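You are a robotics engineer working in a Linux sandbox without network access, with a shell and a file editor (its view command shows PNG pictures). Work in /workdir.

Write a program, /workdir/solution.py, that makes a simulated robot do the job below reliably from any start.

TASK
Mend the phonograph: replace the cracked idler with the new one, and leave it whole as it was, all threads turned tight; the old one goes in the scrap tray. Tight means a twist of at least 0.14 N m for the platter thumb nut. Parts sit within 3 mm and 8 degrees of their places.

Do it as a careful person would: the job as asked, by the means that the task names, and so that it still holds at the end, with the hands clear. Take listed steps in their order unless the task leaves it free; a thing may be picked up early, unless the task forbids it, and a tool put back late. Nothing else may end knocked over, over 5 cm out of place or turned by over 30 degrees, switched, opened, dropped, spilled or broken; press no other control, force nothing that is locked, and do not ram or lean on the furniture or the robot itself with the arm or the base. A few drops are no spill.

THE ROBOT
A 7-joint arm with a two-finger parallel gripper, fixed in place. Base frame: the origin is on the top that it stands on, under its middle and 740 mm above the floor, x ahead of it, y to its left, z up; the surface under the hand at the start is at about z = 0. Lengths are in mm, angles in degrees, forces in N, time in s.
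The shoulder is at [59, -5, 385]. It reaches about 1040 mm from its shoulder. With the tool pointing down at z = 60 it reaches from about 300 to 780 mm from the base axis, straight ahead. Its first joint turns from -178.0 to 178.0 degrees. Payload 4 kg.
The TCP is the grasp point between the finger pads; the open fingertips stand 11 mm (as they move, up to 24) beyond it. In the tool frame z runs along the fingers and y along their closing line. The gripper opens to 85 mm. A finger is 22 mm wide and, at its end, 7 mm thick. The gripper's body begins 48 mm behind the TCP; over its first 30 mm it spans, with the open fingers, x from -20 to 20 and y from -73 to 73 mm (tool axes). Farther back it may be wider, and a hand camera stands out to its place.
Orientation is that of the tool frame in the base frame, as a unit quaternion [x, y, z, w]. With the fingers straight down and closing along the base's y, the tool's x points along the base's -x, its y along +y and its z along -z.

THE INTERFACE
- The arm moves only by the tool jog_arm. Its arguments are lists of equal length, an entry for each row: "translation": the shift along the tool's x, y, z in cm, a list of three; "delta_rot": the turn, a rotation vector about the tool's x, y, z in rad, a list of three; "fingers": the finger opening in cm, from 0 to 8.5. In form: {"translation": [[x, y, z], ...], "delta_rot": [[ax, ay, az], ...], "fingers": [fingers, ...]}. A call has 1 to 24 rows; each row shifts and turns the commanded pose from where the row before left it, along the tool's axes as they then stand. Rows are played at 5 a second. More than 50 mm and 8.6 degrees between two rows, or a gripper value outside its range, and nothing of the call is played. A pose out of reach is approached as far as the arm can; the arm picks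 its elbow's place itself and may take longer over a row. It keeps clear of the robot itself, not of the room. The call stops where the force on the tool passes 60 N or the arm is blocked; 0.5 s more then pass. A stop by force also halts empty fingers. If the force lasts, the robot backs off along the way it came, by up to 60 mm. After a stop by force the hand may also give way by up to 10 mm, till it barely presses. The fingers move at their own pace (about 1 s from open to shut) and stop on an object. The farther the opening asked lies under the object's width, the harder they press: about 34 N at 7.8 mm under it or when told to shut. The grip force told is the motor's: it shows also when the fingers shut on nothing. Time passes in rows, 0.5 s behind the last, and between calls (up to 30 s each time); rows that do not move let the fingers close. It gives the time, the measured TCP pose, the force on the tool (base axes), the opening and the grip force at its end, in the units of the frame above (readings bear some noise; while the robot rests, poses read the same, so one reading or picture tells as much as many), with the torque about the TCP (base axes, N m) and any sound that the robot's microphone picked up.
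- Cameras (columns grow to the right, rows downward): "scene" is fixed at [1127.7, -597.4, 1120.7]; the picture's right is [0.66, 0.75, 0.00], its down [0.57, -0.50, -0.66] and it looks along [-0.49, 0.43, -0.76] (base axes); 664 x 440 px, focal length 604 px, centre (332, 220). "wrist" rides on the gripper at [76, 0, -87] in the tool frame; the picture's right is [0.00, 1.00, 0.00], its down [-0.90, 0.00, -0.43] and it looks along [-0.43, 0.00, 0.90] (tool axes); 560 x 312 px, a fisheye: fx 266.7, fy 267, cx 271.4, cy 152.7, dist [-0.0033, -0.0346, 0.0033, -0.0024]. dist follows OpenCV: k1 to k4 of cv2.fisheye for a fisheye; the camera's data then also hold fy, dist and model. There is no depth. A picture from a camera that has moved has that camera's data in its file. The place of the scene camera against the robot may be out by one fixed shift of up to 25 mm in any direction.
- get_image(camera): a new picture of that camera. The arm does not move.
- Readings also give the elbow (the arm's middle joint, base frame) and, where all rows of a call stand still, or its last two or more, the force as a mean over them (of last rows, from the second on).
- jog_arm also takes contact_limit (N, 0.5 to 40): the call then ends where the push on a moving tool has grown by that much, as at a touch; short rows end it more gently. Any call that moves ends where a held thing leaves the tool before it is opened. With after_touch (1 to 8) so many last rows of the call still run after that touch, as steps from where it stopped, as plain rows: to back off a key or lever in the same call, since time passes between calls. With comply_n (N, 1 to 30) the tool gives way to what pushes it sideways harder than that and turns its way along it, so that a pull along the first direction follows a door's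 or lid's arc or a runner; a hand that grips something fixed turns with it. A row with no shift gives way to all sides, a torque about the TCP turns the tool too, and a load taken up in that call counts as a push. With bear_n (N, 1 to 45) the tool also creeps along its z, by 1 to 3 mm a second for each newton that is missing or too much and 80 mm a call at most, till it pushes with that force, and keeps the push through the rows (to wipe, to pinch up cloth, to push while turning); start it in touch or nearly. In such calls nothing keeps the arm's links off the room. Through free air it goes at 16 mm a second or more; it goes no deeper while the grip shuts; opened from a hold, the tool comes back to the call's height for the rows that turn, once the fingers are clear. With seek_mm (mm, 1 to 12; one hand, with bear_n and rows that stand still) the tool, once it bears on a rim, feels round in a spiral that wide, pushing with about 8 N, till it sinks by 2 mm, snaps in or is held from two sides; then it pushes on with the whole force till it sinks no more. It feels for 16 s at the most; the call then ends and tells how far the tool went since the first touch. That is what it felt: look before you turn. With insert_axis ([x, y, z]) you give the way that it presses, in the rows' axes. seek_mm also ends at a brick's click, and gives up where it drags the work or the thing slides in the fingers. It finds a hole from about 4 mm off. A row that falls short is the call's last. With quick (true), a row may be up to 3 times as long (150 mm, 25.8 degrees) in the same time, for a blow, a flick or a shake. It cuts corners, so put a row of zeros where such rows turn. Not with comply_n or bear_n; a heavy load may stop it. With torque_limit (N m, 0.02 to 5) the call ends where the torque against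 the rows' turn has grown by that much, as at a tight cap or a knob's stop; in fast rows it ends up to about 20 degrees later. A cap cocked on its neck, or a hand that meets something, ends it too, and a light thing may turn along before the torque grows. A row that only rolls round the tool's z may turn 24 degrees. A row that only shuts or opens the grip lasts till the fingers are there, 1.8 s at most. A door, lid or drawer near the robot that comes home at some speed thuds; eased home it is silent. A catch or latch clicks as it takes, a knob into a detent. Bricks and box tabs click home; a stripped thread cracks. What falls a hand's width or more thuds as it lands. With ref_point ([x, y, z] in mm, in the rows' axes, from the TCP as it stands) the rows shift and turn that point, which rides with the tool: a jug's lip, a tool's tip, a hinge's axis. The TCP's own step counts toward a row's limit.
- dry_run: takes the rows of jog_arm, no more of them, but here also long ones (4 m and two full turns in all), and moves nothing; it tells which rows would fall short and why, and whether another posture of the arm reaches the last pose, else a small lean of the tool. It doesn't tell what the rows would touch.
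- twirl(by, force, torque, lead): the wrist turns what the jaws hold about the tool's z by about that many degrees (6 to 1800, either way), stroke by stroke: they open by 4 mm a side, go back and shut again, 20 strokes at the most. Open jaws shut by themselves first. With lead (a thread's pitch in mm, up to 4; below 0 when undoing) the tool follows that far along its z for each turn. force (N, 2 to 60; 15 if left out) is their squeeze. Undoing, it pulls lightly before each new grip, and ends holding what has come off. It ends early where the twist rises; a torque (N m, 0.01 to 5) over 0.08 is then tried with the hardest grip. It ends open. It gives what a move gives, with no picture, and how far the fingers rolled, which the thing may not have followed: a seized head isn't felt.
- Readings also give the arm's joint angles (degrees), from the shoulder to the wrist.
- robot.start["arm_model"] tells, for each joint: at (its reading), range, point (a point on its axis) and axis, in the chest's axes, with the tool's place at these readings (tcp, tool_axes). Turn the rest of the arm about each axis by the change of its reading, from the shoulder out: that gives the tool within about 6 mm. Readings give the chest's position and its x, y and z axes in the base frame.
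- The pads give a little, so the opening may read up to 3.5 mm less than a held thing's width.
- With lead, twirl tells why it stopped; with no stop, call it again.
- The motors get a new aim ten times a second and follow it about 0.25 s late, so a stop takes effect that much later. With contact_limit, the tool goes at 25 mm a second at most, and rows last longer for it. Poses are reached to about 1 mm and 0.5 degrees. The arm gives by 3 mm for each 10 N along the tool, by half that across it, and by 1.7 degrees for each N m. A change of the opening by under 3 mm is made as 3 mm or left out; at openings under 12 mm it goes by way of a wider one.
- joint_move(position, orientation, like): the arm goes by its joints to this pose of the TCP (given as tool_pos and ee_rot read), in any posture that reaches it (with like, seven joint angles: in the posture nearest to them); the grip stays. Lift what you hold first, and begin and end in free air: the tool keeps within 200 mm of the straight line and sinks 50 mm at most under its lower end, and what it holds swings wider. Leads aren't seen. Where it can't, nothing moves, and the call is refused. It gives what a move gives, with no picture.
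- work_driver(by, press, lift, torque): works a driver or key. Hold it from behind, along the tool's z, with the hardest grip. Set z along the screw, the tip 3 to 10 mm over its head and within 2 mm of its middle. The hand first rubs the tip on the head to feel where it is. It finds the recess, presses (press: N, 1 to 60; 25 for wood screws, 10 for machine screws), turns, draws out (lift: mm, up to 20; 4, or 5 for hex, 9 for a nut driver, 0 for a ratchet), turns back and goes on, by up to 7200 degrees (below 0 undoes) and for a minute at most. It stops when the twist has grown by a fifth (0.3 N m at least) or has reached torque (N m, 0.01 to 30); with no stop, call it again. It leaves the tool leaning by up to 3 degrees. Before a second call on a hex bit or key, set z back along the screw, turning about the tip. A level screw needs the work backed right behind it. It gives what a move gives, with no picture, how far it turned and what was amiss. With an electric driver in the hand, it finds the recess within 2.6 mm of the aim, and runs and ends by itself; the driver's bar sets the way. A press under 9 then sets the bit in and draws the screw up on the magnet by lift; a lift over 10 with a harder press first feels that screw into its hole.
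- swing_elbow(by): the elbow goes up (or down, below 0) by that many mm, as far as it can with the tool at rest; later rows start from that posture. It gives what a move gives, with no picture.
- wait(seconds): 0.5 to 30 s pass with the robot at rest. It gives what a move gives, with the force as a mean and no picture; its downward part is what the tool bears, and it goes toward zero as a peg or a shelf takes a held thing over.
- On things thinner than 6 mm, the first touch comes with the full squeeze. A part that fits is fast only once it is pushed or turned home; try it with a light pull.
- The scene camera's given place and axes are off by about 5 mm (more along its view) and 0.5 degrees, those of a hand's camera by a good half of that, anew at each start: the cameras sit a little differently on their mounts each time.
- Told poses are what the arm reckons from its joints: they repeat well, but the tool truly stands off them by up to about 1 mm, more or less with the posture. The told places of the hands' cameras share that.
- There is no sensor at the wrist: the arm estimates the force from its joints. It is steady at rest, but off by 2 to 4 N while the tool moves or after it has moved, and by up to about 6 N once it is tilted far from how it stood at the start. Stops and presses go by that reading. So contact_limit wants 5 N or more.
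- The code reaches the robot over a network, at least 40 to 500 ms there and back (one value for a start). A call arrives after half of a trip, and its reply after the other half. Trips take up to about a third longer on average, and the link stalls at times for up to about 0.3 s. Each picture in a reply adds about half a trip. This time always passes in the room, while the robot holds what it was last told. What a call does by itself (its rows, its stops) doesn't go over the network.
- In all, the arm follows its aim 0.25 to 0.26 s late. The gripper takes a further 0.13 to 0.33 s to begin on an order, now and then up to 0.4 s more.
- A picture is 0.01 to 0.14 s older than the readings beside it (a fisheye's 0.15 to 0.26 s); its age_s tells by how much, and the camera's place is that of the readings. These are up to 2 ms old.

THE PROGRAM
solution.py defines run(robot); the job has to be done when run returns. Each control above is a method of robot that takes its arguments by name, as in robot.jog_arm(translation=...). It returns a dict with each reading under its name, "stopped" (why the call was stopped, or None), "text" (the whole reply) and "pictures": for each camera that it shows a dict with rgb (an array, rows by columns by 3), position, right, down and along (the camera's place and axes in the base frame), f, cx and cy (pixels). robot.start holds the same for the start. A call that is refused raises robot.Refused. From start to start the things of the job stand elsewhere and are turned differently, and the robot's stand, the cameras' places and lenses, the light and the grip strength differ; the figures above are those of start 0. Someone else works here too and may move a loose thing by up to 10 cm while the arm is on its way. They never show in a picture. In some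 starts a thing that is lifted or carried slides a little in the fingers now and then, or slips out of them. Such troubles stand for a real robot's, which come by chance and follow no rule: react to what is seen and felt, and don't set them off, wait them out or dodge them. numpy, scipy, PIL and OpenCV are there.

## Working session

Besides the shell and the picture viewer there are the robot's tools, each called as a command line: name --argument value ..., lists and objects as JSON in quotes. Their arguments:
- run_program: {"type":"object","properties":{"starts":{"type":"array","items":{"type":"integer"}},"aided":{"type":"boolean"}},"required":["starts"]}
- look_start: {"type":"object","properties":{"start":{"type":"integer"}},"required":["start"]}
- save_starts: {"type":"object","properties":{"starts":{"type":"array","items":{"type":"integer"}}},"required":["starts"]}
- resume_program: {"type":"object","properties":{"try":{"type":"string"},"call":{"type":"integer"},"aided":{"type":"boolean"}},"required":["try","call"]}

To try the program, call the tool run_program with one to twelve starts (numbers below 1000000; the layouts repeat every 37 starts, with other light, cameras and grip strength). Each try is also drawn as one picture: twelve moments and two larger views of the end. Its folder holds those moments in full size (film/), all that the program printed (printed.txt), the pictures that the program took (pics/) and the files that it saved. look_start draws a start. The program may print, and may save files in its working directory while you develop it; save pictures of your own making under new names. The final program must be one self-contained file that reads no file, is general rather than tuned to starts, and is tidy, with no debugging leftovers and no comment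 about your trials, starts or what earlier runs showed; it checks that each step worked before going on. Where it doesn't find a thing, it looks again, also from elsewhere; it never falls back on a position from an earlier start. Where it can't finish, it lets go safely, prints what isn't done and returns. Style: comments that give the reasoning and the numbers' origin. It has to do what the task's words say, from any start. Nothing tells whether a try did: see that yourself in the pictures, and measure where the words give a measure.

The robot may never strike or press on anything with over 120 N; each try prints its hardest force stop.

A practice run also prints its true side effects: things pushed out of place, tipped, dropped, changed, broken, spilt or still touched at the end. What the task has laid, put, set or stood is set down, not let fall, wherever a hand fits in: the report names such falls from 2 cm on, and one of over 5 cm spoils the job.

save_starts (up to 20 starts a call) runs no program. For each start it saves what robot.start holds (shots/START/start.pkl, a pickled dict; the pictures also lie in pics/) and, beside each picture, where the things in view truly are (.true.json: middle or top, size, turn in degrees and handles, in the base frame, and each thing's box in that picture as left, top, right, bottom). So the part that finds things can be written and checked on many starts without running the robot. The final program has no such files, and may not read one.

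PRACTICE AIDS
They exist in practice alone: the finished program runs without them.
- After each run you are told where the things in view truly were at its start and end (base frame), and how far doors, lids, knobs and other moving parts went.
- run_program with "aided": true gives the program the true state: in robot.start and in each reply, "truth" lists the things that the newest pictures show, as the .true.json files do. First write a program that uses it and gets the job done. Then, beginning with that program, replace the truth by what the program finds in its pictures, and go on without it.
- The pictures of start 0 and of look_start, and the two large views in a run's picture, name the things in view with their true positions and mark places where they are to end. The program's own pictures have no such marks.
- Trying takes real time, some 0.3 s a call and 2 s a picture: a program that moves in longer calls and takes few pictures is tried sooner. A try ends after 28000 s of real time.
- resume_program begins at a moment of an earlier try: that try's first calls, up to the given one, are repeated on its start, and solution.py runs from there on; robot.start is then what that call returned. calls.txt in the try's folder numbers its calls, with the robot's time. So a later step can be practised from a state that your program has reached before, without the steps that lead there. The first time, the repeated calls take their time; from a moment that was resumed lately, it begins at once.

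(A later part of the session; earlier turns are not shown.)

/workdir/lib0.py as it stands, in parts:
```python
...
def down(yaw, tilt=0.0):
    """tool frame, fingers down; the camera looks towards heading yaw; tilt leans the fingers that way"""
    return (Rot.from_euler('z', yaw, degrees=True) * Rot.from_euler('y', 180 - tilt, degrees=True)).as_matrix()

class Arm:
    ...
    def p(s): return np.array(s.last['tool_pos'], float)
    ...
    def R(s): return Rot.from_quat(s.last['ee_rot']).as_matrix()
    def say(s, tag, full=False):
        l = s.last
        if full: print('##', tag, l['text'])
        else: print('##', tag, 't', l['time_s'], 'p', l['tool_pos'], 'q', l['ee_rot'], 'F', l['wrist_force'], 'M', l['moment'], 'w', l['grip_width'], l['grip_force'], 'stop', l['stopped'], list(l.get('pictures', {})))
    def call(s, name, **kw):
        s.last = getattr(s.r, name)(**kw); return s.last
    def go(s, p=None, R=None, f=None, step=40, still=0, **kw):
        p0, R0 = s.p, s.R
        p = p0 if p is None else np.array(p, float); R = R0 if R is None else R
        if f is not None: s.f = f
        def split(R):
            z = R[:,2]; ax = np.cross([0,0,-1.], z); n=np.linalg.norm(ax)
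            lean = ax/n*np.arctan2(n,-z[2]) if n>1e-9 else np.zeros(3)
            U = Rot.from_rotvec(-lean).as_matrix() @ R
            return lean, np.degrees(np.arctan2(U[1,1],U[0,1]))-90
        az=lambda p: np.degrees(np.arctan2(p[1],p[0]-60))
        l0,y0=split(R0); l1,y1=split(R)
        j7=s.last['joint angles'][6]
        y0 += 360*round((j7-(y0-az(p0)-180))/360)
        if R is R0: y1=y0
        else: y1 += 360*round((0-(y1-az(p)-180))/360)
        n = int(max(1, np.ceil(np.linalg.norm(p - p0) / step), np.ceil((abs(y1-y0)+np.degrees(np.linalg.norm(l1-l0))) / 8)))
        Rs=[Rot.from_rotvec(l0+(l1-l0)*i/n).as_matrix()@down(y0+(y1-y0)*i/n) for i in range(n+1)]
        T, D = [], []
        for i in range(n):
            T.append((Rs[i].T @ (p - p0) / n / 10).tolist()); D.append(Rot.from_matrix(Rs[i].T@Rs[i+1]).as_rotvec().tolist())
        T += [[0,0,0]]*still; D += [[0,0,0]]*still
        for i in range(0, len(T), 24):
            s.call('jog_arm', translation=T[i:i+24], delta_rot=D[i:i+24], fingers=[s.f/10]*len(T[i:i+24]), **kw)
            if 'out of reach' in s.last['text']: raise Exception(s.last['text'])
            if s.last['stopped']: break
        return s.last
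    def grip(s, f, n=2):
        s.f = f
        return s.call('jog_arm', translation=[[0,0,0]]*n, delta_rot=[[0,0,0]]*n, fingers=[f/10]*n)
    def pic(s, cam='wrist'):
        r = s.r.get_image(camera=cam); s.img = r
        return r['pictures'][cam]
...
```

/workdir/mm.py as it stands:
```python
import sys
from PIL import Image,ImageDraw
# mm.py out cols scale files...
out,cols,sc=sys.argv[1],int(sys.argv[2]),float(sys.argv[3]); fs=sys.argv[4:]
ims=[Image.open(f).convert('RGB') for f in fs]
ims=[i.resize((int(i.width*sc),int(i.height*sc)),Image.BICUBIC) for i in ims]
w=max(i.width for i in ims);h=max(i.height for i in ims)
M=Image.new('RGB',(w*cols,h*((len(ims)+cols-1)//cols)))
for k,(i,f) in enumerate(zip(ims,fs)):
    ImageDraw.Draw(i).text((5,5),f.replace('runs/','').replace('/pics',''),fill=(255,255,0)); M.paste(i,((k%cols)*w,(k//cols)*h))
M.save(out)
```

```bash
cd /workdir && grep -E "^##|^tool_pos|^wrist_f|^grip_w|^joint ang|sound|heard|cap" runs/010_start0/printed.txt | cut -c1-140 | head -42; python3 mm.py v/a.png 3 1.15 $(ls runs/010_start0/pics/*wrist.png | sed -n '1p;3p;4p;6p;7p;9p;10p;11p;12p;13p;15p;17p'); ls runs/010_start0/pics/*wrist.png | wc -l;  tail -3 runs/010_start0/calls.txt
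```

```text
## above t 308.9 p [320.2, -92.4, 150.0] q [0.866, 0.501, 0.002, 0.001] F [0.1, 0.7, -2.0] M [-0.07, -0.06, 0.07] w 40.6 0.1 stop None []
## at cap t 310.6 p [319.5, -90.5, 100.7] q [0.866, 0.501, -0.002, -0.001] F [-0.8, 0.2, -0.9] M [0.02, -0.17, 0.11] w 40.6 0.0 stop None []
## cap gripped time_s: 312.4
tool_pos: [320.5, -90.7, 100.8]
wrist_force: [0.9, -1.9, -1.0]
grip_width: 16.0
joint angles: [-23.2, 36.6, -5.1, 138.6, 32.8, 5.9, 46.5]
## pull t 313.7 p [320.5, -90.7, 100.8] q [0.866, 0.5, -0.002, 0.0] F [1.4, -2.2, -7.0] M [-0.03, -0.28, 0.08] w 16.0 34.0 stop None []
## pull t 314.9 p [320.0, -90.8, 104.8] q [0.866, 0.5, 0.003, 0.0] F [1.2, -1.4, -1.8] M [-0.27, -0.12, 0.01] w 16.0 33.7 stop None []
## pull t 316.0 p [319.1, -89.8, 107.4] q [0.866, 0.5, -0.002, 0.001] F [0.7, 0.3, -1.6] M [-0.11, 0.05, 0.0] w 16.0 33.6 stop None []
## pull t 317.3 p [319.4, -90.7, 108.8] q [0.866, 0.5, 0.001, -0.005] F [0.2, 0.3, -2.2] M [-0.05, -0.11, 0.05] w 16.0 34.1 stop None []
## pull t 318.4 p [319.4, -90.6, 111.3] q [0.866, 0.5, -0.001, 0.004] F [-0.6, 1.8, -2.8] M [-0.33, -0.19, 0.15] w 16.0 33.8 stop None []
## pull t 319.6 p [319.4, -90.9, 113.4] q [0.866, 0.5, 0.002, -0.002] F [-0.4, -0.1, -3.3] M [-0.06, -0.18, 0.13] w 16.0 33.6 stop None []
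## pull t 320.7 p [319.3, -90.8, 115.4] q [0.866, 0.5, -0.003, -0.001] F [-1.4, 0.5, -2.5] M [-0.14, -0.32, 0.03] w 16.0 33.7 stop None []
## pull t 321.9 p [319.4, -90.6, 117.1] q [0.866, 0.5, 0.003, 0.002] F [-0.4, -0.1, -1.7] M [0.04, -0.22, 0.05] w 16.0 33.6 stop None []
     idler cap [320.0, -91.0, 120.0] -4.0 0 [115.0, 126.0]
## cap down t 328.3 p [349.4, -220.7, 25.6] q [0.866, 0.5, 0.0, 0.001] F [-1.9, 0.5, 1.1] M [0.04, -0.35, 0.29] w 16.0 33.6 stop stopped in 
     idler cap [350.0, -220.0, 6.0] -4.0 0 [0.0, 11.0]
## idler gripped t 337.9 p [320.2, -91.3, 87.2] q [0.866, 0.501, 0.0, 0.001] F [0.1, 1.2, -1.6] M [-0.25, -0.07, 0.02] w 43.7 33.6 stop None
## pull t 339.2 p [320.1, -91.2, 89.6] q [0.868, 0.497, 0.001, 0.001] F [0.1, -0.2, -2.0] M [-0.02, -0.09, 0.05] w 43.7 33.3 stop None []
## pull t 340.4 p [320.0, -91.1, 92.5] q [0.866, 0.501, -0.001, -0.004] F [-0.8, 0.6, -2.4] M [-0.12, -0.18, 0.04] w 43.7 33.1 stop None []
## pull t 341.5 p [320.1, -91.5, 95.4] q [0.866, 0.501, 0.0, 0.001] F [-0.6, -0.1, -2.2] M [-0.02, -0.12, -0.02] w 43.7 33.6 stop None []
## pull t 342.7 p [320.6, -90.7, 99.3] q [0.866, 0.501, 0.0, 0.001] F [0.0, 0.4, -1.0] M [-0.16, -0.05, 0.05] w 43.7 32.9 stop None []
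## pull t 343.8 p [320.0, -91.0, 101.7] q [0.866, 0.501, 0.0, 0.001] F [-0.4, 0.5, -1.9] M [-0.15, -0.14, 0.16] w 43.7 33.5 stop None []
     idler cap [350.0, -220.0, 6.0] -4.0 0 [0.0, 11.0]
## tray t 352.9 p [741.9, 45.7, 28.1] q [1.0, -0.003, -0.001, 0.0] F [-0.5, 0.1, -0.7] M [-0.21, -0.15, -0.01] w 43.7 33.3 stop stopped in r
## table 0 t 361.8 p [640.6, -150.1, 24.0] q [1.0, -0.001, 0.001, 0.001] F [0.4, 0.1, -1.1] M [-0.05, 0.04, -0.02] w 0.0 27.2 stop stopped i
## table 16 t 367.1 p [640.0, -150.1, 24.4] q [1.0, -0.001, 0.001, 0.001] F [-1.2, -1.1, 0.2] M [0.16, -0.3, 0.09] w 16.0 0.2 stop stopped i
## table 28 t 372.5 p [640.0, -149.8, 23.6] q [1.0, -0.001, 0.0, 0.0] F [-0.3, 1.5, -1.6] M [-0.26, 0.0, 0.02] w 28.1 0.2 stop stopped in ro
## table 44 t 378.1 p [640.0, -150.3, 21.8] q [1.0, 0.002, 0.0, 0.0] F [-1.2, 0.4, -1.0] M [-0.06, -0.32, 0.1] w 44.1 0.0 stop stopped in ro
## table 60 t 384.1 p [640.0, -149.3, 18.9] q [1.0, -0.003, -0.001, 0.0] F [-0.6, 0.1, -0.7] M [-0.01, -0.11, 0.0] w 60.1 0.3 stop stopped i
## table 85 t 391.0 p [640.2, -151.0, 10.9] q [1.0, -0.003, 0.0, -0.001] F [-1.6, 1.0, -1.1] M [-0.21, -0.25, -0.08] w 85.0 0.4 stop stopped
## new t 397.0 p [731.9, -88.2, 24.3] q [1.0, 0.001, 0.002, 0.0] F [-0.4, 0.5, -0.6] M [-0.05, -0.19, 0.03] w 43.7 32.8 stop None []
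     idler cap [350.0, -220.0, 6.0] -4.0 0 [0.0, 11.0]
18
122 402.8 s get_image
123 403.6 s jog_arm
124 403.6 s get_image
```

View /workdir/v/a.png

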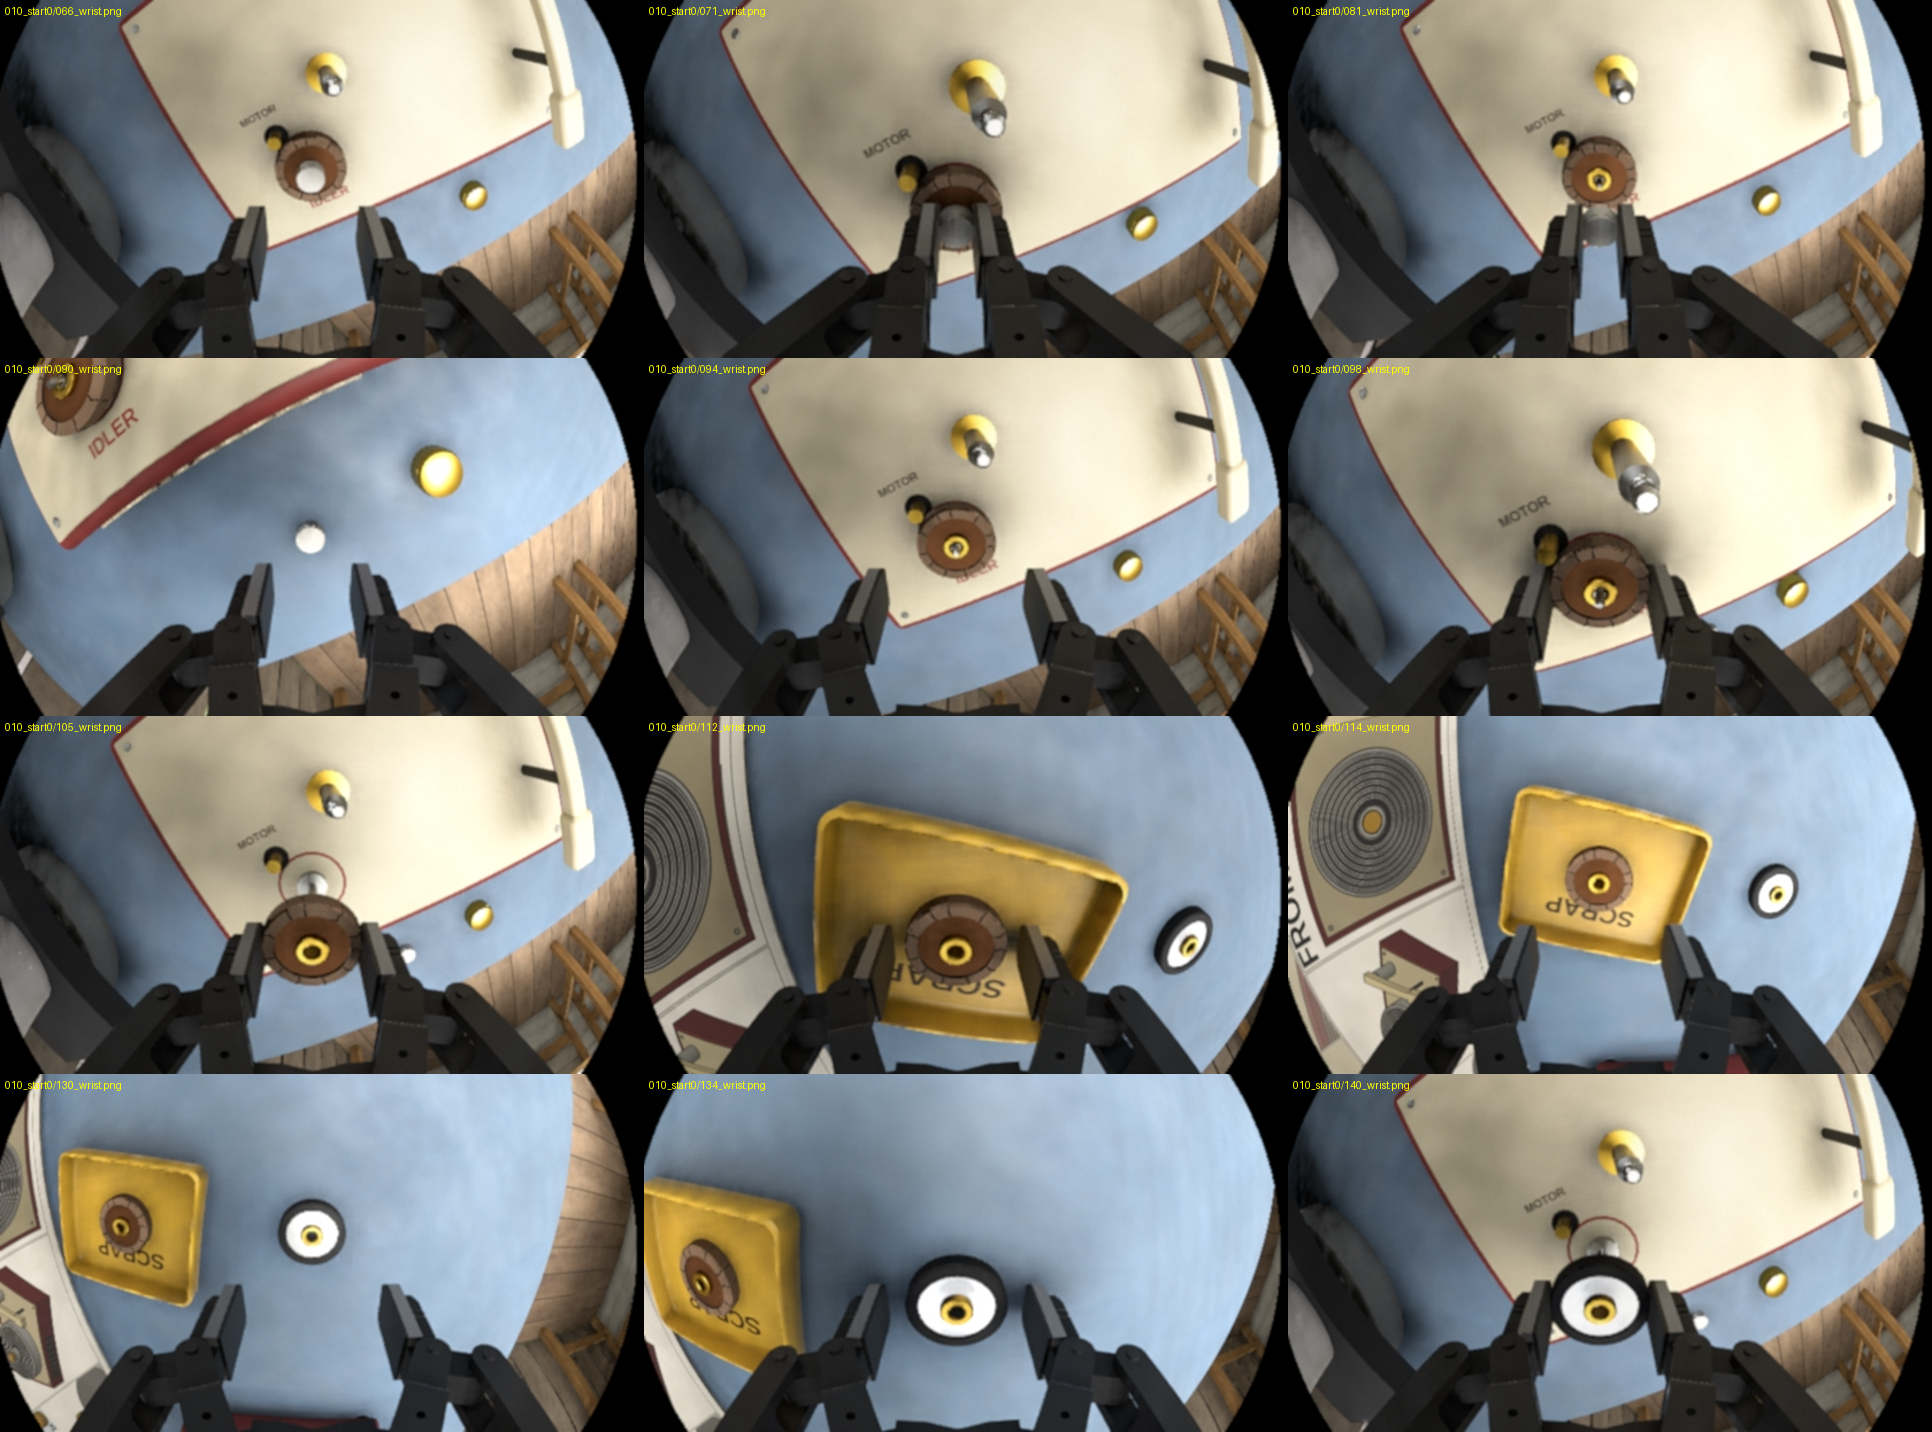

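```bash
cd /workdir && cat > ex1.py <<'E'
def run(robot):
    a = Arm(robot); a.f=0
    R0=a.R; p0=a.p; c=np.zeros(3)
    def mv(d,n=1,still=0,**kw):
        nonlocal c
        d=np.array(d,float); c=c+d
        a.call('jog_arm',translation=[(R0.T@d/10/n).tolist()]*n+[[0,0,0]]*still,delta_rot=[[0,0,0]]*(n+still),fingers=[0]*(n+still),**kw)
        print(d,n,still,kw,'err',(a.p-p0-c).round(1),'rot',np.degrees(Rot.from_matrix(a.R@R0.T).as_rotvec()).round(2),'F',a.last['wrist_force'],a.last['time_s'])
    mv([0,0,30],2)
    for i in range(3): mv([0,0,0])
    for i in range(5): mv([.3,0,0])
    for i in range(5): mv([-.3,0,0])
    for i in range(4): mv([0,.5,0])
    for i in range(4): mv([0,-.5,0],1,3)
    for i in range(3): mv([0,0,-5],5); 
    for i in range(3): mv([0,0,5],5); 
    for i in range(2): mv([0,0,-15],15,contact_limit=8); mv([0,0,15],3); 
    for i in range(2): mv([30,0,0],2); mv([-30,0,0],2); 
    for i in range(2): mv([30,0,0],2,4); mv([-30,0,0],2,4); 
E
cat lib0.py ex1.py > solution.py
```

```text
(no output)
```

resume_program --try "010_start0" --call 123

```text
start 0: the program ran to its end; ended at 453 s after 40 calls; force stops 0; side effects: ph idler is still touched; picture: runs/011_start0/film.png
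truly, at the start (base frame, mm): phonograph deck middle [387.0, -48.0, 61.0], turned -4.0 degrees; new idler middle [731.0, -88.0, 6.0], turned 80.0 degrees; phonograph platter middle [357.0, -46.0, 87.0], turned -4.0 degrees; platter thumb nut middle [357.0, -46.0, 120.0], turned -4.0 degrees; scrap tray top [742.0, 46.0, 4.0], turned 76.0 degrees
truly, at the end (base frame, mm): phonograph deck middle [387.0, -48.0, 61.0], turned -4.0 degrees; new idler middle [321.0, -93.0, 127.0], turned 139.0 degrees; phonograph platter middle [340.0, 201.0, 24.0], turned -4.0 degrees; idler cap middle [350.0, -220.0, 6.0], turned -4.0 degrees; platter thumb nut middle [430.0, -220.0, 9.0], turned 167.0 degrees; cracked idler middle [742.0, 46.0, 10.0], turned -64.0 degrees; scrap tray top [742.0, 46.0, 4.0], turned 76.0 degrees
0.1, -0.1, -1.4] 412.9
[-0.3  0.   0. ] 1 0 {} err [ 1.  -0.4 -0.5] rot [0. 0. 0.] F [0.0, 0.2, -1.3] 413.6
[-0.3  0.   0. ] 1 0 {} err [ 0.6  0.3 -0.7] rot [0. 0. 0.] F [0.6, -0.4, -2.0] 414.4
[0.  0.5 0. ] 1 0 {} err [ 0.7 -0.2 -0.7] rot [0. 0. 0.] F [0.7, -0.4, -2.2] 415.2
[0.  0.5 0. ] 1 0 {} err [ 0.7 -0.7 -0.7] rot [0. 0. 0.] F [0.4, -0.4, -2.1] 415.9
[0.  0.5 0. ] 1 0 {} err [-0.4 -0.5 -0.8] rot [0. 0. 0.] F [0.4, -0.7, -1.8] 416.7
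[0.  0.5 0. ] 1 0 {} err [ 0.7 -0.3 -0.7] rot [0. 0. 0.] F [0.8, -0.5, -1.2] 417.4
[ 0.  -0.5  0. ] 1 3 {} err [ 0.6  0.2 -0.8] rot [0. 0. 0.] F [1.0, -0.6, -1.0] 418.8
[ 0.  -0.5  0. ] 1 3 {} err [0.1 0.1 0.1] rot [0. 0. 0.] F [0.4, 0.5, -1.3] 420.1
[ 0.  -0.5  0. ] 1 3 {} err [ 0.5 -0.1  0.1] rot [0. 0. 0.] F [0.6, 0.5, -1.9] 421.5
[ 0.  -0.5  0. ] 1 3 {} err [0.5 0.4 0.1] rot [0. 0. 0.] F [0.6, 0.4, -2.1] 422.9
[ 0.  0. -5.] 5 0 {} err [ 0.5 -0.2 -0.3] rot [ 0.16 -0.04  0.  ] F [-0.2, 0.0, -0.9] 424.4
[ 0.  0. -5.] 5 0 {} err [-0.2 -0.5 -0.2] rot [0.1  0.06 0.1 ] F [0.1, 0.1, -1.4] 426.0
[ 0.  0. -5.] 5 0 {} err [ 0.  -0.3  0.1] rot [0. 0. 0.] F [-0.3, -0.6, -1.6] 427.5
[0. 0. 5.] 5 0 {} err [ 0.6 -0.3  0. ] rot [0. 0. 0.] F [-1.2, 0.4, -1.6] 429.1
[0. 0. 5.] 5 0 {} err [ 0.8 -0.2  0. ] rot [ 0.16 -0.04  0.  ] F [-0.2, 0.3, -2.8] 430.6
[0. 0. 5.] 5 0 {} err [ 0.5 -0.1 -0.2] rot [ 0.16 -0.04  0.  ] F [-0.3, -0.4, -2.8] 432.2
[  0.   0. -15.] 15 0 {'contact_limit': 8} err [ 0.5  0.  -0.4] rot [0. 0. 0.] F [0.1, 0.5, -1.2] 435.8
[ 0.  0. 15.] 3 0 {} err [ 0.4  0.1 -0.3] rot [-0.   0.   0.1] F [-0.5, -0.1, -2.4] 436.9
[  0.   0. -15.] 15 0 {'contact_limit': 8} err [ 0.3  0.2 -0.2] rot [ 0.1   0.06 -0.  ] F [-1.7, -1.3, -0.3] 440.5
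[ 0.  0. 15.] 3 0 {} err [ 0.5 -0.2 -0.2] rot [ 0.16 -0.04  0.  ] F [-0.4, 0.8, -2.6] 441.6
[30.  0.  0.] 2 0 {} err [0.1 0.  0. ] rot [ 0.1   0.06 -0.  ] F [-0.9, -0.7, -1.7] 442.6
[-30.   0.   0.] 2 0 {} err [ 0.1 -0.3 -0.2] rot [ 0.06 -0.1   0.  ] F [-0.6, 0.0, -1.2] 443.6
[30.  0.  0.] 2 0 {} err [ 0.8 -0.1 -0.7] rot [0.1  0.06 0.1 ] F [-0.9, 0.6, -1.2] 444.5
[-30.   0.   0.] 2 0 {} err [ 0.4  0.  -0.2] rot [ 0.16 -0.04  0.  ] F [0.0, 0.9, -1.6] 445.5
[30.  0.  0.] 2 4 {} err [ 0.5 -0.4 -0.3] rot [0. 0. 0.] F [-0.6, 0.0, -1.7] 447.2
[-30.   0.   0.] 2 4 {} err [ 0.3 -0.1 -0.2] rot [ 0.16 -0.04  0.  ] F [-1.0, 0.0, -2.8] 449.0
[30.  0.  0.] 2 4 {} err [ 0.6  0.1 -0.3] rot [0. 0. 0.] F [0.2, -0.2, -0.8] 450.7
[-30.   0.   0.] 2 4 {} err [ 0.4 -0.4 -0.4] rot [0. 0. 0.] F [1.5, -0.1, -1.4] 452.5
```

```bash
cd /workdir && cat runs/011_start0/printed.txt
```

```text
[ 0.  0. 30.] 2 0 {} err [ 0.8 -0.3  0. ] rot [ 0.16 -0.04  0.1 ] F [-0.5, 0.1, -2.4] 404.5
[0. 0. 0.] 1 0 {} err [ 0.5 -0.2 -0.5] rot [0. 0. 0.] F [-0.3, -0.4, -1.8] 405.3
[0. 0. 0.] 1 0 {} err [ 0.5 -0.2 -0.5] rot [0. 0. 0.] F [-0.2, -0.1, -1.9] 406.1
[0. 0. 0.] 1 0 {} err [ 0.5 -0.2 -0.5] rot [0. 0. 0.] F [-0.2, -0.3, -1.8] 406.8
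[0.3 0.  0. ] 1 0 {} err [ 0.2 -0.2 -0.5] rot [0. 0. 0.] F [-0.2, -0.5, -1.8] 407.6
[0.3 0.  0. ] 1 0 {} err [-0.1 -0.2 -0.5] rot [0. 0. 0.] F [0.0, -0.3, -1.9] 408.4
[0.3 0.  0. ] 1 0 {} err [ 0.5  0.  -0.5] rot [ 0.16 -0.04  0.1 ] F [-0.1, -0.2, -2.3] 409.1
[0.3 0.  0. ] 1 0 {} err [ 0.3 -0.3 -0.3] rot [0. 0. 0.] F [-0.3, -0.2, -2.0] 409.9
[0.3 0.  0. ] 1 0 {} err [ 0.7  0.6 -0.6] rot [0. 0. 0.] F [-0.5, -0.2, -1.5] 410.6
[-0.3  0.   0. ] 1 0 {} err [ 0.9  0.6 -0.7] rot [0. 0. 0.] F [-0.5, 0.0, -1.6] 411.4
[-0.3  0.   0. ] 1 0 {} err [ 0.4 -0.4 -0.6] rot [ 0.16 -0.04  0.  ] F [0.2, 0.1, -1.4] 412.1
[-0.3  0.   0. ] 1 0 {} err [ 0.7 -0.4 -0.5] rot [0. 0. 0.] F [0.1, -0.1, -1.4] 412.9
[-0.3  0.   0. ] 1 0 {} err [ 1.  -0.4 -0.5] rot [0. 0. 0.] F [0.0, 0.2, -1.3] 413.6
[-0.3  0.   0. ] 1 0 {} err [ 0.6  0.3 -0.7] rot [0. 0. 0.] F [0.6, -0.4, -2.0] 414.4
[0.  0.5 0. ] 1 0 {} err [ 0.7 -0.2 -0.7] rot [0. 0. 0.] F [0.7, -0.4, -2.2] 415.2
[0.  0.5 0. ] 1 0 {} err [ 0.7 -0.7 -0.7] rot [0. 0. 0.] F [0.4, -0.4, -2.1] 415.9
[0.  0.5 0. ] 1 0 {} err [-0.4 -0.5 -0.8] rot [0. 0. 0.] F [0.4, -0.7, -1.8] 416.7
[0.  0.5 0. ] 1 0 {} err [ 0.7 -0.3 -0.7] rot [0. 0. 0.] F [0.8, -0.5, -1.2] 417.4
[ 0.  -0.5  0. ] 1 3 {} err [ 0.6  0.2 -0.8] rot [0. 0. 0.] F [1.0, -0.6, -1.0] 418.8
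[ 0.  -0.5  0. ] 1 3 {} err [0.1 0.1 0.1] rot [0. 0. 0.] F [0.4, 0.5, -1.3] 420.1
[ 0.  -0.5  0. ] 1 3 {} err [ 0.5 -0.1  0.1] rot [0. 0. 0.] F [0.6, 0.5, -1.9] 421.5
[ 0.  -0.5  0. ] 1 3 {} err [0.5 0.4 0.1] rot [0. 0. 0.] F [0.6, 0.4, -2.1] 422.9
[ 0.  0. -5.] 5 0 {} err [ 0.5 -0.2 -0.3] rot [ 0.16 -0.04  0.  ] F [-0.2, 0.0, -0.9] 424.4
[ 0.  0. -5.] 5 0 {} err [-0.2 -0.5 -0.2] rot [0.1  0.06 0.1 ] F [0.1, 0.1, -1.4] 426.0
[ 0.  0. -5.] 5 0 {} err [ 0.  -0.3  0.1] rot [0. 0. 0.] F [-0.3, -0.6, -1.6] 427.5
[0. 0. 5.] 5 0 {} err [ 0.6 -0.3  0. ] rot [0. 0. 0.] F [-1.2, 0.4, -1.6] 429.1
[0. 0. 5.] 5 0 {} err [ 0.8 -0.2  0. ] rot [ 0.16 -0.04  0.  ] F [-0.2, 0.3, -2.8] 430.6
[0. 0. 5.] 5 0 {} err [ 0.5 -0.1 -0.2] rot [ 0.16 -0.04  0.  ] F [-0.3, -0.4, -2.8] 432.2
[  0.   0. -15.] 15 0 {'contact_limit': 8} err [ 0.5  0.  -0.4] rot [0. 0. 0.] F [0.1, 0.5, -1.2] 435.8
[ 0.  0. 15.] 3 0 {} err [ 0.4  0.1 -0.3] rot [-0.   0.   0.1] F [-0.5, -0.1, -2.4] 436.9
[  0.   0. -15.] 15 0 {'contact_limit': 8} err [ 0.3  0.2 -0.2] rot [ 0.1   0.06 -0.  ] F [-1.7, -1.3, -0.3] 440.5
[ 0.  0. 15.] 3 0 {} err [ 0.5 -0.2 -0.2] rot [ 0.16 -0.04  0.  ] F [-0.4, 0.8, -2.6] 441.6
[30.  0.  0.] 2 0 {} err [0.1 0.  0. ] rot [ 0.1   0.06 -0.  ] F [-0.9, -0.7, -1.7] 442.6
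[-30.   0.   0.] 2 0 {} err [ 0.1 -0.3 -0.2] rot [ 0.06 -0.1   0.  ] F [-0.6, 0.0, -1.2] 443.6
[30.  0.  0.] 2 0 {} err [ 0.8 -0.1 -0.7] rot [0.1  0.06 0.1 ] F [-0.9, 0.6, -1.2] 444.5
[-30.   0.   0.] 2 0 {} err [ 0.4  0.  -0.2] rot [ 0.16 -0.04  0.  ] F [0.0, 0.9, -1.6] 445.5
[30.  0.  0.] 2 4 {} err [ 0.5 -0.4 -0.3] rot [0. 0. 0.] F [-0.6, 0.0, -1.7] 447.2
[-30.   0.   0.] 2 4 {} err [ 0.3 -0.1 -0.2] rot [ 0.16 -0.04  0.  ] F [-1.0, 0.0, -2.8] 449.0
[30.  0.  0.] 2 4 {} err [ 0.6  0.1 -0.3] rot [0. 0. 0.] F [0.2, -0.2, -0.8] 450.7
[-30.   0.   0.] 2 4 {} err [ 0.4 -0.4 -0.4] rot [0. 0. 0.] F [1.5, -0.1, -1.4] 452.5
```

```bash
cd /workdir && python3 - <<'E'
s=open('lib0.py').read()
s=s.replace("s.n=0\n","s.n=0; s.cp=s.p; s.cR=s.R\n")
s=s.replace("        s.last = getattr(s.r, name)(**kw); return s.last\n","        s.last = getattr(s.r, name)(**kw)\n        if name!='jog_arm' or s.last['stopped'] or 'bear_n' in kw: s.cp=s.p; s.cR=s.R\n        return s.last\n")
s=s.replace("p0, R0 = s.p, s.R","p0, R0 = s.cp, s.cR")
s=s.replace("            if s.last['stopped']: break\n        return s.last","""            if s.last['stopped']: return s.last
        s.cp=p; s.cR=R
        if abs(s.last['wrist_force'][2])<8 and not kw:
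            s.cp=p+0.4*(s.p-p); s.cR=Rot.from_rotvec(0.4*Rot.from_matrix(s.R@R.T).as_rotvec()).as_matrix()@R
        return s.last""")
s=s.replace("'stop', l['stopped'], list(l.get('pictures', {})))","'stop', (l['stopped'] or '')[:40], [x for x in l['text'].split('\\n') if 'sound' in x or 'heard' in x])")
s=s.replace("'q', l['ee_rot'], ","")
open('lib0.py','w').write(s)
E
cat > ex1.py <<'E'
def tr(r):
    for t in r.get('truth',[]):
        if t['name'] not in ('scrap tray','phonograph leaflet','phonograph deck'): print('    ',t['name'],t['centre'],t['yaw'],t['tilt'],t['foot_top_z'])
def run(robot):
    a = Arm(robot); a.f=0
    S=np.array([320,-91.,0]); Z=np.array([0,0,1.]); Y=down(240)
    for d in ([0,0],[1,0],[-1,0],[0,1],[0,-1],[2,0],[-2,0],[0,2],[0,-2],[4,0],[0,0]):
        Q=S+np.r_[d,0]
        a.go(Q+Z*112,Y); a.go(Q+Z*112,Y); p=a.p
        a.go(Q+Z*84,Y,step=2,contact_limit=8); a.say('idler %s %s'%(d,(p-S)[:2].round(1)))
        if d!=[0,0] or True: a.go(a.p*[1,1,0]+Z*112,Y,step=8)
    a.go(S+Z*84,Y,step=2,contact_limit=8); a.grip(56); a.pic(); tr(a.img)
    a.go(S+Z*130,Y); a.pic(); a.go(S+Z*170,Y,f=35)
    C=np.array([350,-220.,0])
    a.go(C+Z*170, Y); a.go(C+Z*40, Y); a.go(C+Z*26.5, Y, step=5); a.grip(0); a.say('cap'); a.pic()
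    a.go(C+Z*170, Y); a.go(S+Z*170,Y); a.go(S+Z*118,Y); a.pic()
    for d in ([4,0],[2,0],[-2,0],[0,2],[0,-2],[1,0],[-1,0],[0,1],[0,-1],[0,0]):
        Q=S+np.r_[d,0]
        a.go(Q+Z*115,Y); a.go(Q+Z*115,Y); p=a.p
        a.go(Q+Z*97,Y,step=1.5,contact_limit=6); a.say('cap %s %s'%(d,(p-S)[:2].round(1)))
        if d!=[0,0]: a.go(a.p*[1,1,0]+Z*115,Y,step=8)
    for i in range(8):
        a.go(a.cp-Z,Y,still=2); a.say('press')
    a.pic(); tr(a.img)
    a.go(a.cp+Z*6,Y); a.grip(35); a.go(S+Z*150,Y); a.pic(); tr(a.img)
E
cat lib0.py ex1.py > solution.py
```

```text
(no output)
```

resume_program --try "010_start0" --call 123 --aided true

```text
start 0: the program ran to its end; ended at 541 s after 111 calls; force stops 0; side effects: none; picture: runs/012_start0/film.png
truly, at the start (base frame, mm): phonograph deck middle [387.0, -48.0, 61.0], turned -4.0 degrees; new idler middle [731.0, -88.0, 6.0], turned 80.0 degrees; phonograph platter middle [357.0, -46.0, 87.0], turned -4.0 degrees; platter thumb nut middle [357.0, -46.0, 120.0], turned -4.0 degrees; scrap tray top [742.0, 46.0, 4.0], turned 76.0 degrees
truly, at the end (base frame, mm): phonograph deck middle [387.0, -48.0, 61.0], turned -4.0 degrees; new idler middle [320.0, -91.0, 69.0], turned 140.0 degrees; phonograph platter middle [340.0, 201.0, 24.0], turned -4.0 degrees; idler cap middle [320.0, -91.0, 81.0], turned -4.0 degrees; platter thumb nut middle [430.0, -220.0, 9.0], turned 167.0 degrees; cracked idler middle [742.0, 46.0, 10.0], turned -64.0 degrees; scrap tray top [742.0, 46.0, 4.0], turned 76.0 degrees
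 [-0.12, -0.06, 0.09] w 16.0 34.0 stop stopped in row 12: the force on the tool []
## cap [0, -2] [ 0.1 -1.1] t 502.4 p [320.1, -91.4, 103.0] F [-0.5, 1.2, -0.5] M [-0.14, -0.14, 0.09] w 16.0 33.8 stop stopped in row 10: the force on the tool []
## cap [1, 0] [ 0.9 -0.2] t 507.4 p [320.4, -91.0, 103.0] F [-1.4, -0.2, -0.4] M [-0.01, -0.2, 0.08] w 16.0 34.2 stop stopped in row 10: the force on the tool []
## cap [-1, 0] [-0.5  0.2] t 512.5 p [320.0, -90.9, 102.9] F [0.3, 0.0, -0.7] M [-0.22, -0.16, 0.09] w 16.0 33.4 stop stopped in row 10: the force on the tool []
## cap [0, 1] [-0.4  0.8] t 517.7 p [319.6, -90.9, 103.1] F [-0.1, -0.6, -0.9] M [0.01, -0.3, 0.07] w 16.0 33.7 stop stopped in row 11: the force on the tool []
## cap [0, -1] [-0.6 -0.6] t 522.9 p [320.2, -91.5, 103.0] F [-1.3, 0.1, -1.0] M [-0.12, -0.21, 0.2] w 16.0 34.1 stop stopped in row 11: the force on the tool []
## cap [0, 0] [-0.2 -0.5] t 528.0 p [320.2, -91.2, 103.2] F [-0.9, 0.0, -0.6] M [-0.09, -0.17, 0.13] w 16.0 34.0 stop stopped in row 10: the force on the tool []
## press t 529.1 p [320.3, -91.3, 103.1] F [-1.4, 0.6, 1.9] M [-0.2, -0.3, 0.09] w 16.0 33.6 stop  []
## press t 530.3 p [320.4, -91.3, 103.0] F [-1.6, 0.9, 4.8] M [-0.25, -0.29, 0.09] w 16.0 33.9 stop  []
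## press t 531.5 p [320.5, -91.3, 103.0] F [-2.0, 1.2, 8.0] M [-0.23, -0.3, 0.09] w 16.0 33.4 stop  []
## press t 532.6 p [320.6, -91.0, 102.9] F [-1.7, 0.0, 10.8] M [-0.2, -0.3, 0.11] w 16.0 34.0 stop  []
## press t 533.8 p [320.0, -91.3, 101.9] F [-2.5, 0.3, 11.4] M [-0.23, -0.22, 0.07] w 16.0 33.9 stop  ['heard: snap']
## press t 534.9 p [320.0, -91.3, 102.0] F [-2.8, 0.7, 14.7] M [-0.23, -0.19, 0.06] w 16.0 33.8 stop  []
## press t 536.1 p [319.9, -91.4, 102.0] F [-3.1, 0.2, 16.7] M [-0.19, -0.19, 0.03] w 16.0 34.1 stop  []
## press t 537.2 p [319.9, -91.5, 101.9] F [-3.5, 0.6, 19.7] M [-0.19, -0.21, 0.04] w 16.0 33.9 stop  []
     new idler [320.0, -91.0, 69.0] 140.0 0 [63.0, 75.0]
     phonograph platter [340.0, 201.0, 24.0] -4.0 0 [0.0, 48.0]
     idler cap [320.0, -91.0, 81.0] -4.0 0 [75.0, 86.0]
     platter thumb nut [430.0, -220.0, 9.0] 167.0 0 [0.0, 17.0]
     cracked idler [742.0, 46.0, 10.0] -64.0 0 [4.0, 16.0]
     new idler [320.0, -91.0, 69.0] 140.0 0 [63.0, 75.0]
     phonograph platter [340.0, 201.0, 24.0] -4.0 0 [0.0, 48.0]
     idler cap [320.0, -91.0, 81.0] -4.0 0 [75.0, 86.0]
     platter thumb nut [430.0, -220.0, 9.0] 167.0 0 [0.0, 17.0]
     cracked idler [742.0, 46.0, 10.0] -64.0 0 [4.0, 16.0]
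```

```bash
cd /workdir && cat runs/012_start0/printed.txt; tail -2 runs/012_start0/calls.txt
```

```text
## idler [0, 0] [-0.4  0.3] t 408.8 p [320.1, -90.6, 87.1] F [0.7, 0.6, -0.9] M [-0.02, -0.06, 0.01] w 43.7 33.1 stop stopped in row 15: the force on the tool []
## idler [1, 0] [1.2 0.1] t 414.2 p [320.8, -90.4, 97.7] F [-1.8, 0.2, -1.3] M [0.06, -0.2, 0.01] w 43.7 33.3 stop stopped in row 10: the force on the tool []
## idler [-1, 0] [-0.8  0.2] t 420.4 p [320.5, -90.5, 87.0] F [0.7, -0.5, -1.2] M [0.16, -0.17, 0.07] w 43.7 33.0 stop stopped in row 15: the force on the tool []
## idler [0, 1] [0.1 0.8] t 426.9 p [320.4, -90.1, 86.9] F [1.1, -0.5, -0.1] M [-0.12, -0.07, 0.03] w 43.7 32.9 stop stopped in row 14: the force on the tool []
## idler [0, -1] [-0.3 -0.5] t 432.4 p [320.1, -91.2, 98.6] F [0.0, 0.3, -0.6] M [-0.05, -0.25, 0.0] w 43.7 32.7 stop stopped in row 9: the force on the tool  []
## idler [2, 0] [1.9 0. ] t 437.6 p [321.3, -91.2, 98.5] F [-1.4, -0.5, -0.5] M [0.08, -0.04, 0.08] w 43.7 33.5 stop stopped in row 10: the force on the tool []
## idler [-2, 0] [-2.4 -0.2] t 442.6 p [319.3, -90.9, 98.8] F [0.9, 0.3, -0.7] M [-0.09, -0.06, 0.05] w 43.7 33.1 stop stopped in row 10: the force on the tool []
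## idler [0, 2] [-0.3  2.1] t 447.6 p [320.1, -89.3, 98.5] F [-0.1, -0.8, -1.4] M [0.0, -0.27, 0.06] w 43.7 32.9 stop stopped in row 10: the force on the tool []
## idler [0, -2] [ 0.6 -2.1] t 451.9 p [319.9, -92.0, 104.3] F [1.1, 1.7, -0.1] M [0.03, 0.17, 0.05] w 43.7 33.0 stop stopped in row 6: the force on the tool  []
## idler [4, 0] [ 4.1 -0.2] t 455.8 p [324.1, -91.3, 106.4] F [-1.0, 1.2, 0.6] M [-0.02, -0.08, 0.07] w 43.7 32.8 stop stopped in row 5: the force on the tool  []
## idler [0, 0] [-0.1 -0.1] t 461.8 p [320.1, -90.4, 87.0] F [1.3, -0.1, -0.4] M [0.09, -0.03, 0.24] w 43.7 33.2 stop stopped in row 15: the force on the tool []
     new idler [320.0, -91.0, 69.0] 140.0 0 [63.0, 75.0]
     phonograph platter [340.0, 201.0, 24.0] -4.0 0 [0.0, 48.0]
     idler cap [350.0, -220.0, 6.0] -4.0 0 [0.0, 11.0]
     platter thumb nut [430.0, -220.0, 9.0] 167.0 0 [0.0, 17.0]
     cracked idler [742.0, 46.0, 10.0] -64.0 0 [4.0, 16.0]
## cap t 476.1 p [350.2, -220.4, 26.5] F [-0.2, -0.5, -1.8] M [-0.02, -0.06, 0.13] w 16.0 33.6 stop  []
## cap [4, 0] [ 4.5 -0.2] t 483.4 p [323.7, -90.4, 109.1] F [0.8, 0.1, -1.2] M [0.0, -0.04, 0.13] w 16.0 33.7 stop stopped in row 7: the force on the tool  []
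## cap [2, 0] [ 3.  -0.4] t 487.7 p [322.6, -90.9, 108.9] F [-1.1, -0.3, -1.4] M [0.04, -0.17, 0.05] w 16.0 33.5 stop stopped in row 7: the force on the tool  []
## cap [-2, 0] [-2.1 -0.3] t 491.9 p [317.4, -91.1, 108.8] F [-0.1, 0.6, -1.2] M [-0.16, 0.0, 0.15] w 16.0 34.2 stop stopped in row 6: the force on the tool  []
## cap [0, 2] [-0.1  1.6] t 497.2 p [320.0, -90.6, 103.2] F [0.0, -3.0, -0.5] M [-0.12, -0.06, 0.09] w 16.0 34.0 stop stopped in row 12: the force on the tool []
## cap [0, -2] [ 0.1 -1.1] t 502.4 p [320.1, -91.4, 103.0] F [-0.5, 1.2, -0.5] M [-0.14, -0.14, 0.09] w 16.0 33.8 stop stopped in row 10: the force on the tool []
## cap [1, 0] [ 0.9 -0.2] t 507.4 p [320.4, -91.0, 103.0] F [-1.4, -0.2, -0.4] M [-0.01, -0.2, 0.08] w 16.0 34.2 stop stopped in row 10: the force on the tool []
## cap [-1, 0] [-0.5  0.2] t 512.5 p [320.0, -90.9, 102.9] F [0.3, 0.0, -0.7] M [-0.22, -0.16, 0.09] w 16.0 33.4 stop stopped in row 10: the force on the tool []
## cap [0, 1] [-0.4  0.8] t 517.7 p [319.6, -90.9, 103.1] F [-0.1, -0.6, -0.9] M [0.01, -0.3, 0.07] w 16.0 33.7 stop stopped in row 11: the force on the tool []
## cap [0, -1] [-0.6 -0.6] t 522.9 p [320.2, -91.5, 103.0] F [-1.3, 0.1, -1.0] M [-0.12, -0.21, 0.2] w 16.0 34.1 stop stopped in row 11: the force on the tool []
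## cap [0, 0] [-0.2 -0.5] t 528.0 p [320.2, -91.2, 103.2] F [-0.9, 0.0, -0.6] M [-0.09, -0.17, 0.13] w 16.0 34.0 stop stopped in row 10: the force on the tool []
## press t 529.1 p [320.3, -91.3, 103.1] F [-1.4, 0.6, 1.9] M [-0.2, -0.3, 0.09] w 16.0 33.6 stop  []
## press t 530.3 p [320.4, -91.3, 103.0] F [-1.6, 0.9, 4.8] M [-0.25, -0.29, 0.09] w 16.0 33.9 stop  []
## press t 531.5 p [320.5, -91.3, 103.0] F [-2.0, 1.2, 8.0] M [-0.23, -0.3, 0.09] w 16.0 33.4 stop  []
## press t 532.6 p [320.6, -91.0, 102.9] F [-1.7, 0.0, 10.8] M [-0.2, -0.3, 0.11] w 16.0 34.0 stop  []
## press t 533.8 p [320.0, -91.3, 101.9] F [-2.5, 0.3, 11.4] M [-0.23, -0.22, 0.07] w 16.0 33.9 stop  ['heard: snap']
## press t 534.9 p [320.0, -91.3, 102.0] F [-2.8, 0.7, 14.7] M [-0.23, -0.19, 0.06] w 16.0 33.8 stop  []
## press t 536.1 p [319.9, -91.4, 102.0] F [-3.1, 0.2, 16.7] M [-0.19, -0.19, 0.03] w 16.0 34.1 stop  []
## press t 537.2 p [319.9, -91.5, 101.9] F [-3.5, 0.6, 19.7] M [-0.19, -0.21, 0.04] w 16.0 33.9 stop  []
     new idler [320.0, -91.0, 69.0] 140.0 0 [63.0, 75.0]
     phonograph platter [340.0, 201.0, 24.0] -4.0 0 [0.0, 48.0]
     idler cap [320.0, -91.0, 81.0] -4.0 0 [75.0, 86.0]
     platter thumb nut [430.0, -220.0, 9.0] 167.0 0 [0.0, 17.0]
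     cracked idler [742.0, 46.0, 10.0] -64.0 0 [4.0, 16.0]
     new idler [320.0, -91.0, 69.0] 140.0 0 [63.0, 75.0]
     phonograph platter [340.0, 201.0, 24.0] -4.0 0 [0.0, 48.0]
     idler cap [320.0, -91.0, 81.0] -4.0 0 [75.0, 86.0]
     platter thumb nut [430.0, -220.0, 9.0] 167.0 0 [0.0, 17.0]
     cracked idler [742.0, 46.0, 10.0] -64.0 0 [4.0, 16.0]
233 540.6 s jog_arm
234 540.6 s get_image
```

```bash
cd /workdir && cat > ex1.py <<'E'
def tr(r):
    for t in r.get('truth',[]):
        if t['name'] in ('phonograph platter','platter thumb nut'): print('    ',t['name'],t['centre'],t['yaw'],t['tilt'],t['foot_top_z'])
def run(robot):
    a = Arm(robot); a.f=60
    S=np.array([357,-46.,0]); Z=np.array([0,0,1.]); Y=down(180); P=np.array([340,200.7,0])
    a.go(a.cp*[1,1,0]+Z*220)
    a.go(P+Z*220,Y); a.go(P+Z*120,Y); a.pic(); a.go(P+Z*56,Y,step=15); a.grip(0); a.say('hub'); a.pic()
    a.go(P+Z*200,Y); a.go(S+Z*200,Y); a.pic()
    for d in ([0,0],[1,0],[0,-1],[2,0],[0,2],[-3,0],[0,0]):
        Q=S+np.r_[d,0]
        a.go(Q+Z*182,Y); a.go(Q+Z*182,Y); p=a.p
        a.go(Q+Z*112,Y,step=3,contact_limit=10); a.say('platter %s %s'%(d,(p-S)[:2].round(1)))
        if d!=[0,0] or True: a.go(a.p*[1,1,0]+Z*182,Y,step=10)
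    a.go(S+Z*112,Y,step=3,contact_limit=10); a.say('platter')
    if a.p[2]>121:
        a.call('jog_arm',translation=[[0,0,0]]*4,delta_rot=[[0,0,0]]*4,fingers=[0]*4,bear_n=12,seek_mm=4); a.say('seek',True)
    a.grip(60); a.pic(); tr(a.img); a.go(S+Z*200,Y); a.pic()
    N=np.array([430,-220.,0])
    a.go(N+Z*200,Y,f=50); a.go(N+Z*80,Y); a.pic(); a.go(N+Z*26,Y,step=15); a.grip(0); a.pic()
    a.go(N+Z*200,Y); a.go(S+Z*200,Y); a.go(S+Z*160,Y); a.pic()
    for d in ([4,0],[2,0],[0,2],[-1,0],[0,-1],[0,0]):
        Q=S+np.r_[d,0]
        a.go(Q+Z*155,Y); a.go(Q+Z*155,Y); p=a.p
        a.go(Q+Z*135,Y,step=1.5,contact_limit=6); a.say('nut %s %s'%(d,(p-S)[:2].round(1)))
        if d!=[0,0]: a.go(a.p*[1,1,0]+Z*155,Y,step=8)
    a.pic(); tr(a.img)
    for i in range(6):
        a.call('twirl', by=1800, force=20, lead=1.0, torque=0.25); a.say('twirl',True); a.pic(); tr(a.img)
        if a.last['stopped']: break
E
cat lib0.py ex1.py > solution.py
```

```text
(no output)
```

resume_program --try "012_start0" --call 233 --aided true

```text
start 0: the program ran to its end; ended at 840 s after 83 calls; force stops 0; side effects: none; picture: runs/013_start0/film.png
truly, at the start (base frame, mm): phonograph deck middle [387.0, -48.0, 61.0], turned -4.0 degrees; new idler middle [731.0, -88.0, 6.0], turned 80.0 degrees; phonograph platter middle [357.0, -46.0, 87.0], turned -4.0 degrees; platter thumb nut middle [357.0, -46.0, 120.0], turned -4.0 degrees; scrap tray top [742.0, 46.0, 4.0], turned 76.0 degrees
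truly, at the end (base frame, mm): phonograph deck middle [387.0, -48.0, 61.0], turned -4.0 degrees; phonograph platter middle [357.0, -46.0, 87.0], turned -8.0 degrees; platter thumb nut middle [357.0, -46.0, 120.0], turned 169.0 degrees; cracked idler middle [742.0, 46.0, 10.0], turned -64.0 degrees; scrap tray top [742.0, 46.0, 4.0], turned 76.0 degrees; scrap tray middle [742.0, 46.0, 11.0], turned 76.0 degrees; phonograph leaflet middle [688.0, 234.0, 133.0], turned 0.0 degrees
 [0.3, 0.0, -0.7] M [-0.27, -0.03, -0.01] w 27.7 34.2 stop stopped in row 9: the force on the tool  []
## nut [-1, 0] [-1.3  0.3] t 649.4 p [356.6, -45.9, 143.5] F [-0.2, -0.4, -1.2] M [-0.13, -0.16, -0.05] w 27.7 33.6 stop stopped in row 11: the force on the tool []
## nut [0, -1] [ 0.7 -0.8] t 654.7 p [356.8, -45.7, 143.7] F [-0.6, 0.2, -1.9] M [-0.04, -0.14, 0.1] w 27.7 33.3 stop stopped in row 11: the force on the tool []
## nut [0, 0] [0.4 0. ] t 659.7 p [356.9, -46.0, 143.7] F [-0.8, 0.1, -0.6] M [-0.07, -0.11, 0.12] w 27.7 33.5 stop stopped in row 10: the force on the tool []
     phonograph platter [357.0, -46.0, 87.0] -8.0 0 [63.0, 111.0]
     platter thumb nut [357.0, -46.0, 126.0] 167.0 0 [117.0, 134.0]
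## twirl time_s: 725.3
tool_pos: [356.2, -46.1, 141.7]
ee_rot: [0.503, 0.864, 0.0, 0.002]
wrist_force: [-0.5, -0.3, -2.2]
mean force: [-0.75, -0.39, -2.09]
moment: [-0.04, -0.19, 0.1]
grip_width: 41.7
grip_force: 0.0
joint angles: [33.4, 42.4, 61.1, 135.1, -64.1, 40.9, -163.5]
elbow: [305.0, 150.9, 691.9]
chest position: [0.0, -0.1, 384.8]
chest axes: [[1.0, 0.0, 0.0], [0.0, 1.0, 0.0], [0.0, 0.0, 1.0]]
fingers rolled: 960.0
strokes: 6
     phonograph platter [357.0, -46.0, 87.0] -8.0 0 [63.0, 111.0]
     platter thumb nut [357.0, -46.0, 123.0] -73.0 0 [115.0, 132.0]
## twirl time_s: 785.8
tool_pos: [356.5, -45.9, 140.0]
ee_rot: [0.5, 0.866, -0.005, -0.001]
wrist_force: [1.4, 0.3, -2.4]
mean force: [1.26, 0.23, -2.27]
moment: [-0.17, -0.01, 0.07]
grip_width: 41.7
grip_force: 0.0
joint angles: [33.4, 42.9, 60.6, 134.5, -63.1, 40.9, -164.6]
elbow: [307.1, 152.9, 690.0]
chest position: [0.0, -0.1, 384.8]
chest axes: [[1.0, 0.0, 0.0], [0.0, 1.0, 0.0], [0.0, 0.0, 1.0]]
fingers rolled: 720.0
strokes: 5
     phonograph platter [357.0, -46.0, 87.0] -8.0 0 [63.0, 111.0]
     platter thumb nut [357.0, -46.0, 121.0] -73.0 0 [113.0, 130.0]
## twirl time_s: 839.9
tool_pos: [357.0, -45.4, 138.0]
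ee_rot: [-0.476, 0.88, 0.0, -0.004]
wrist_force: [-0.4, -0.6, -0.8]
mean force: [-0.2, -0.83, -0.99]
moment: [0.05, -0.21, 0.1]
grip_width: 41.7
grip_force: 0.0
joint angles: [15.0, 32.7, 31.8, 134.0, -43.8, 23.9, -69.3]
elbow: [284.1, 54.0, 737.0]
chest position: [0.0, -0.1, 384.8]
chest axes: [[1.0, 0.0, 0.0], [0.0, 1.0, 0.0], [0.0, 0.0, 1.0]]
fingers rolled: 476.0
strokes: 5
stopped: the twist at the wrist rose to the torque asked for
     phonograph platter [357.0, -46.0, 87.0] -8.0 0 [63.0, 111.0]
     platter thumb nut [357.0, -46.0, 120.0] 169.0 0 [111.0, 128.0]
```

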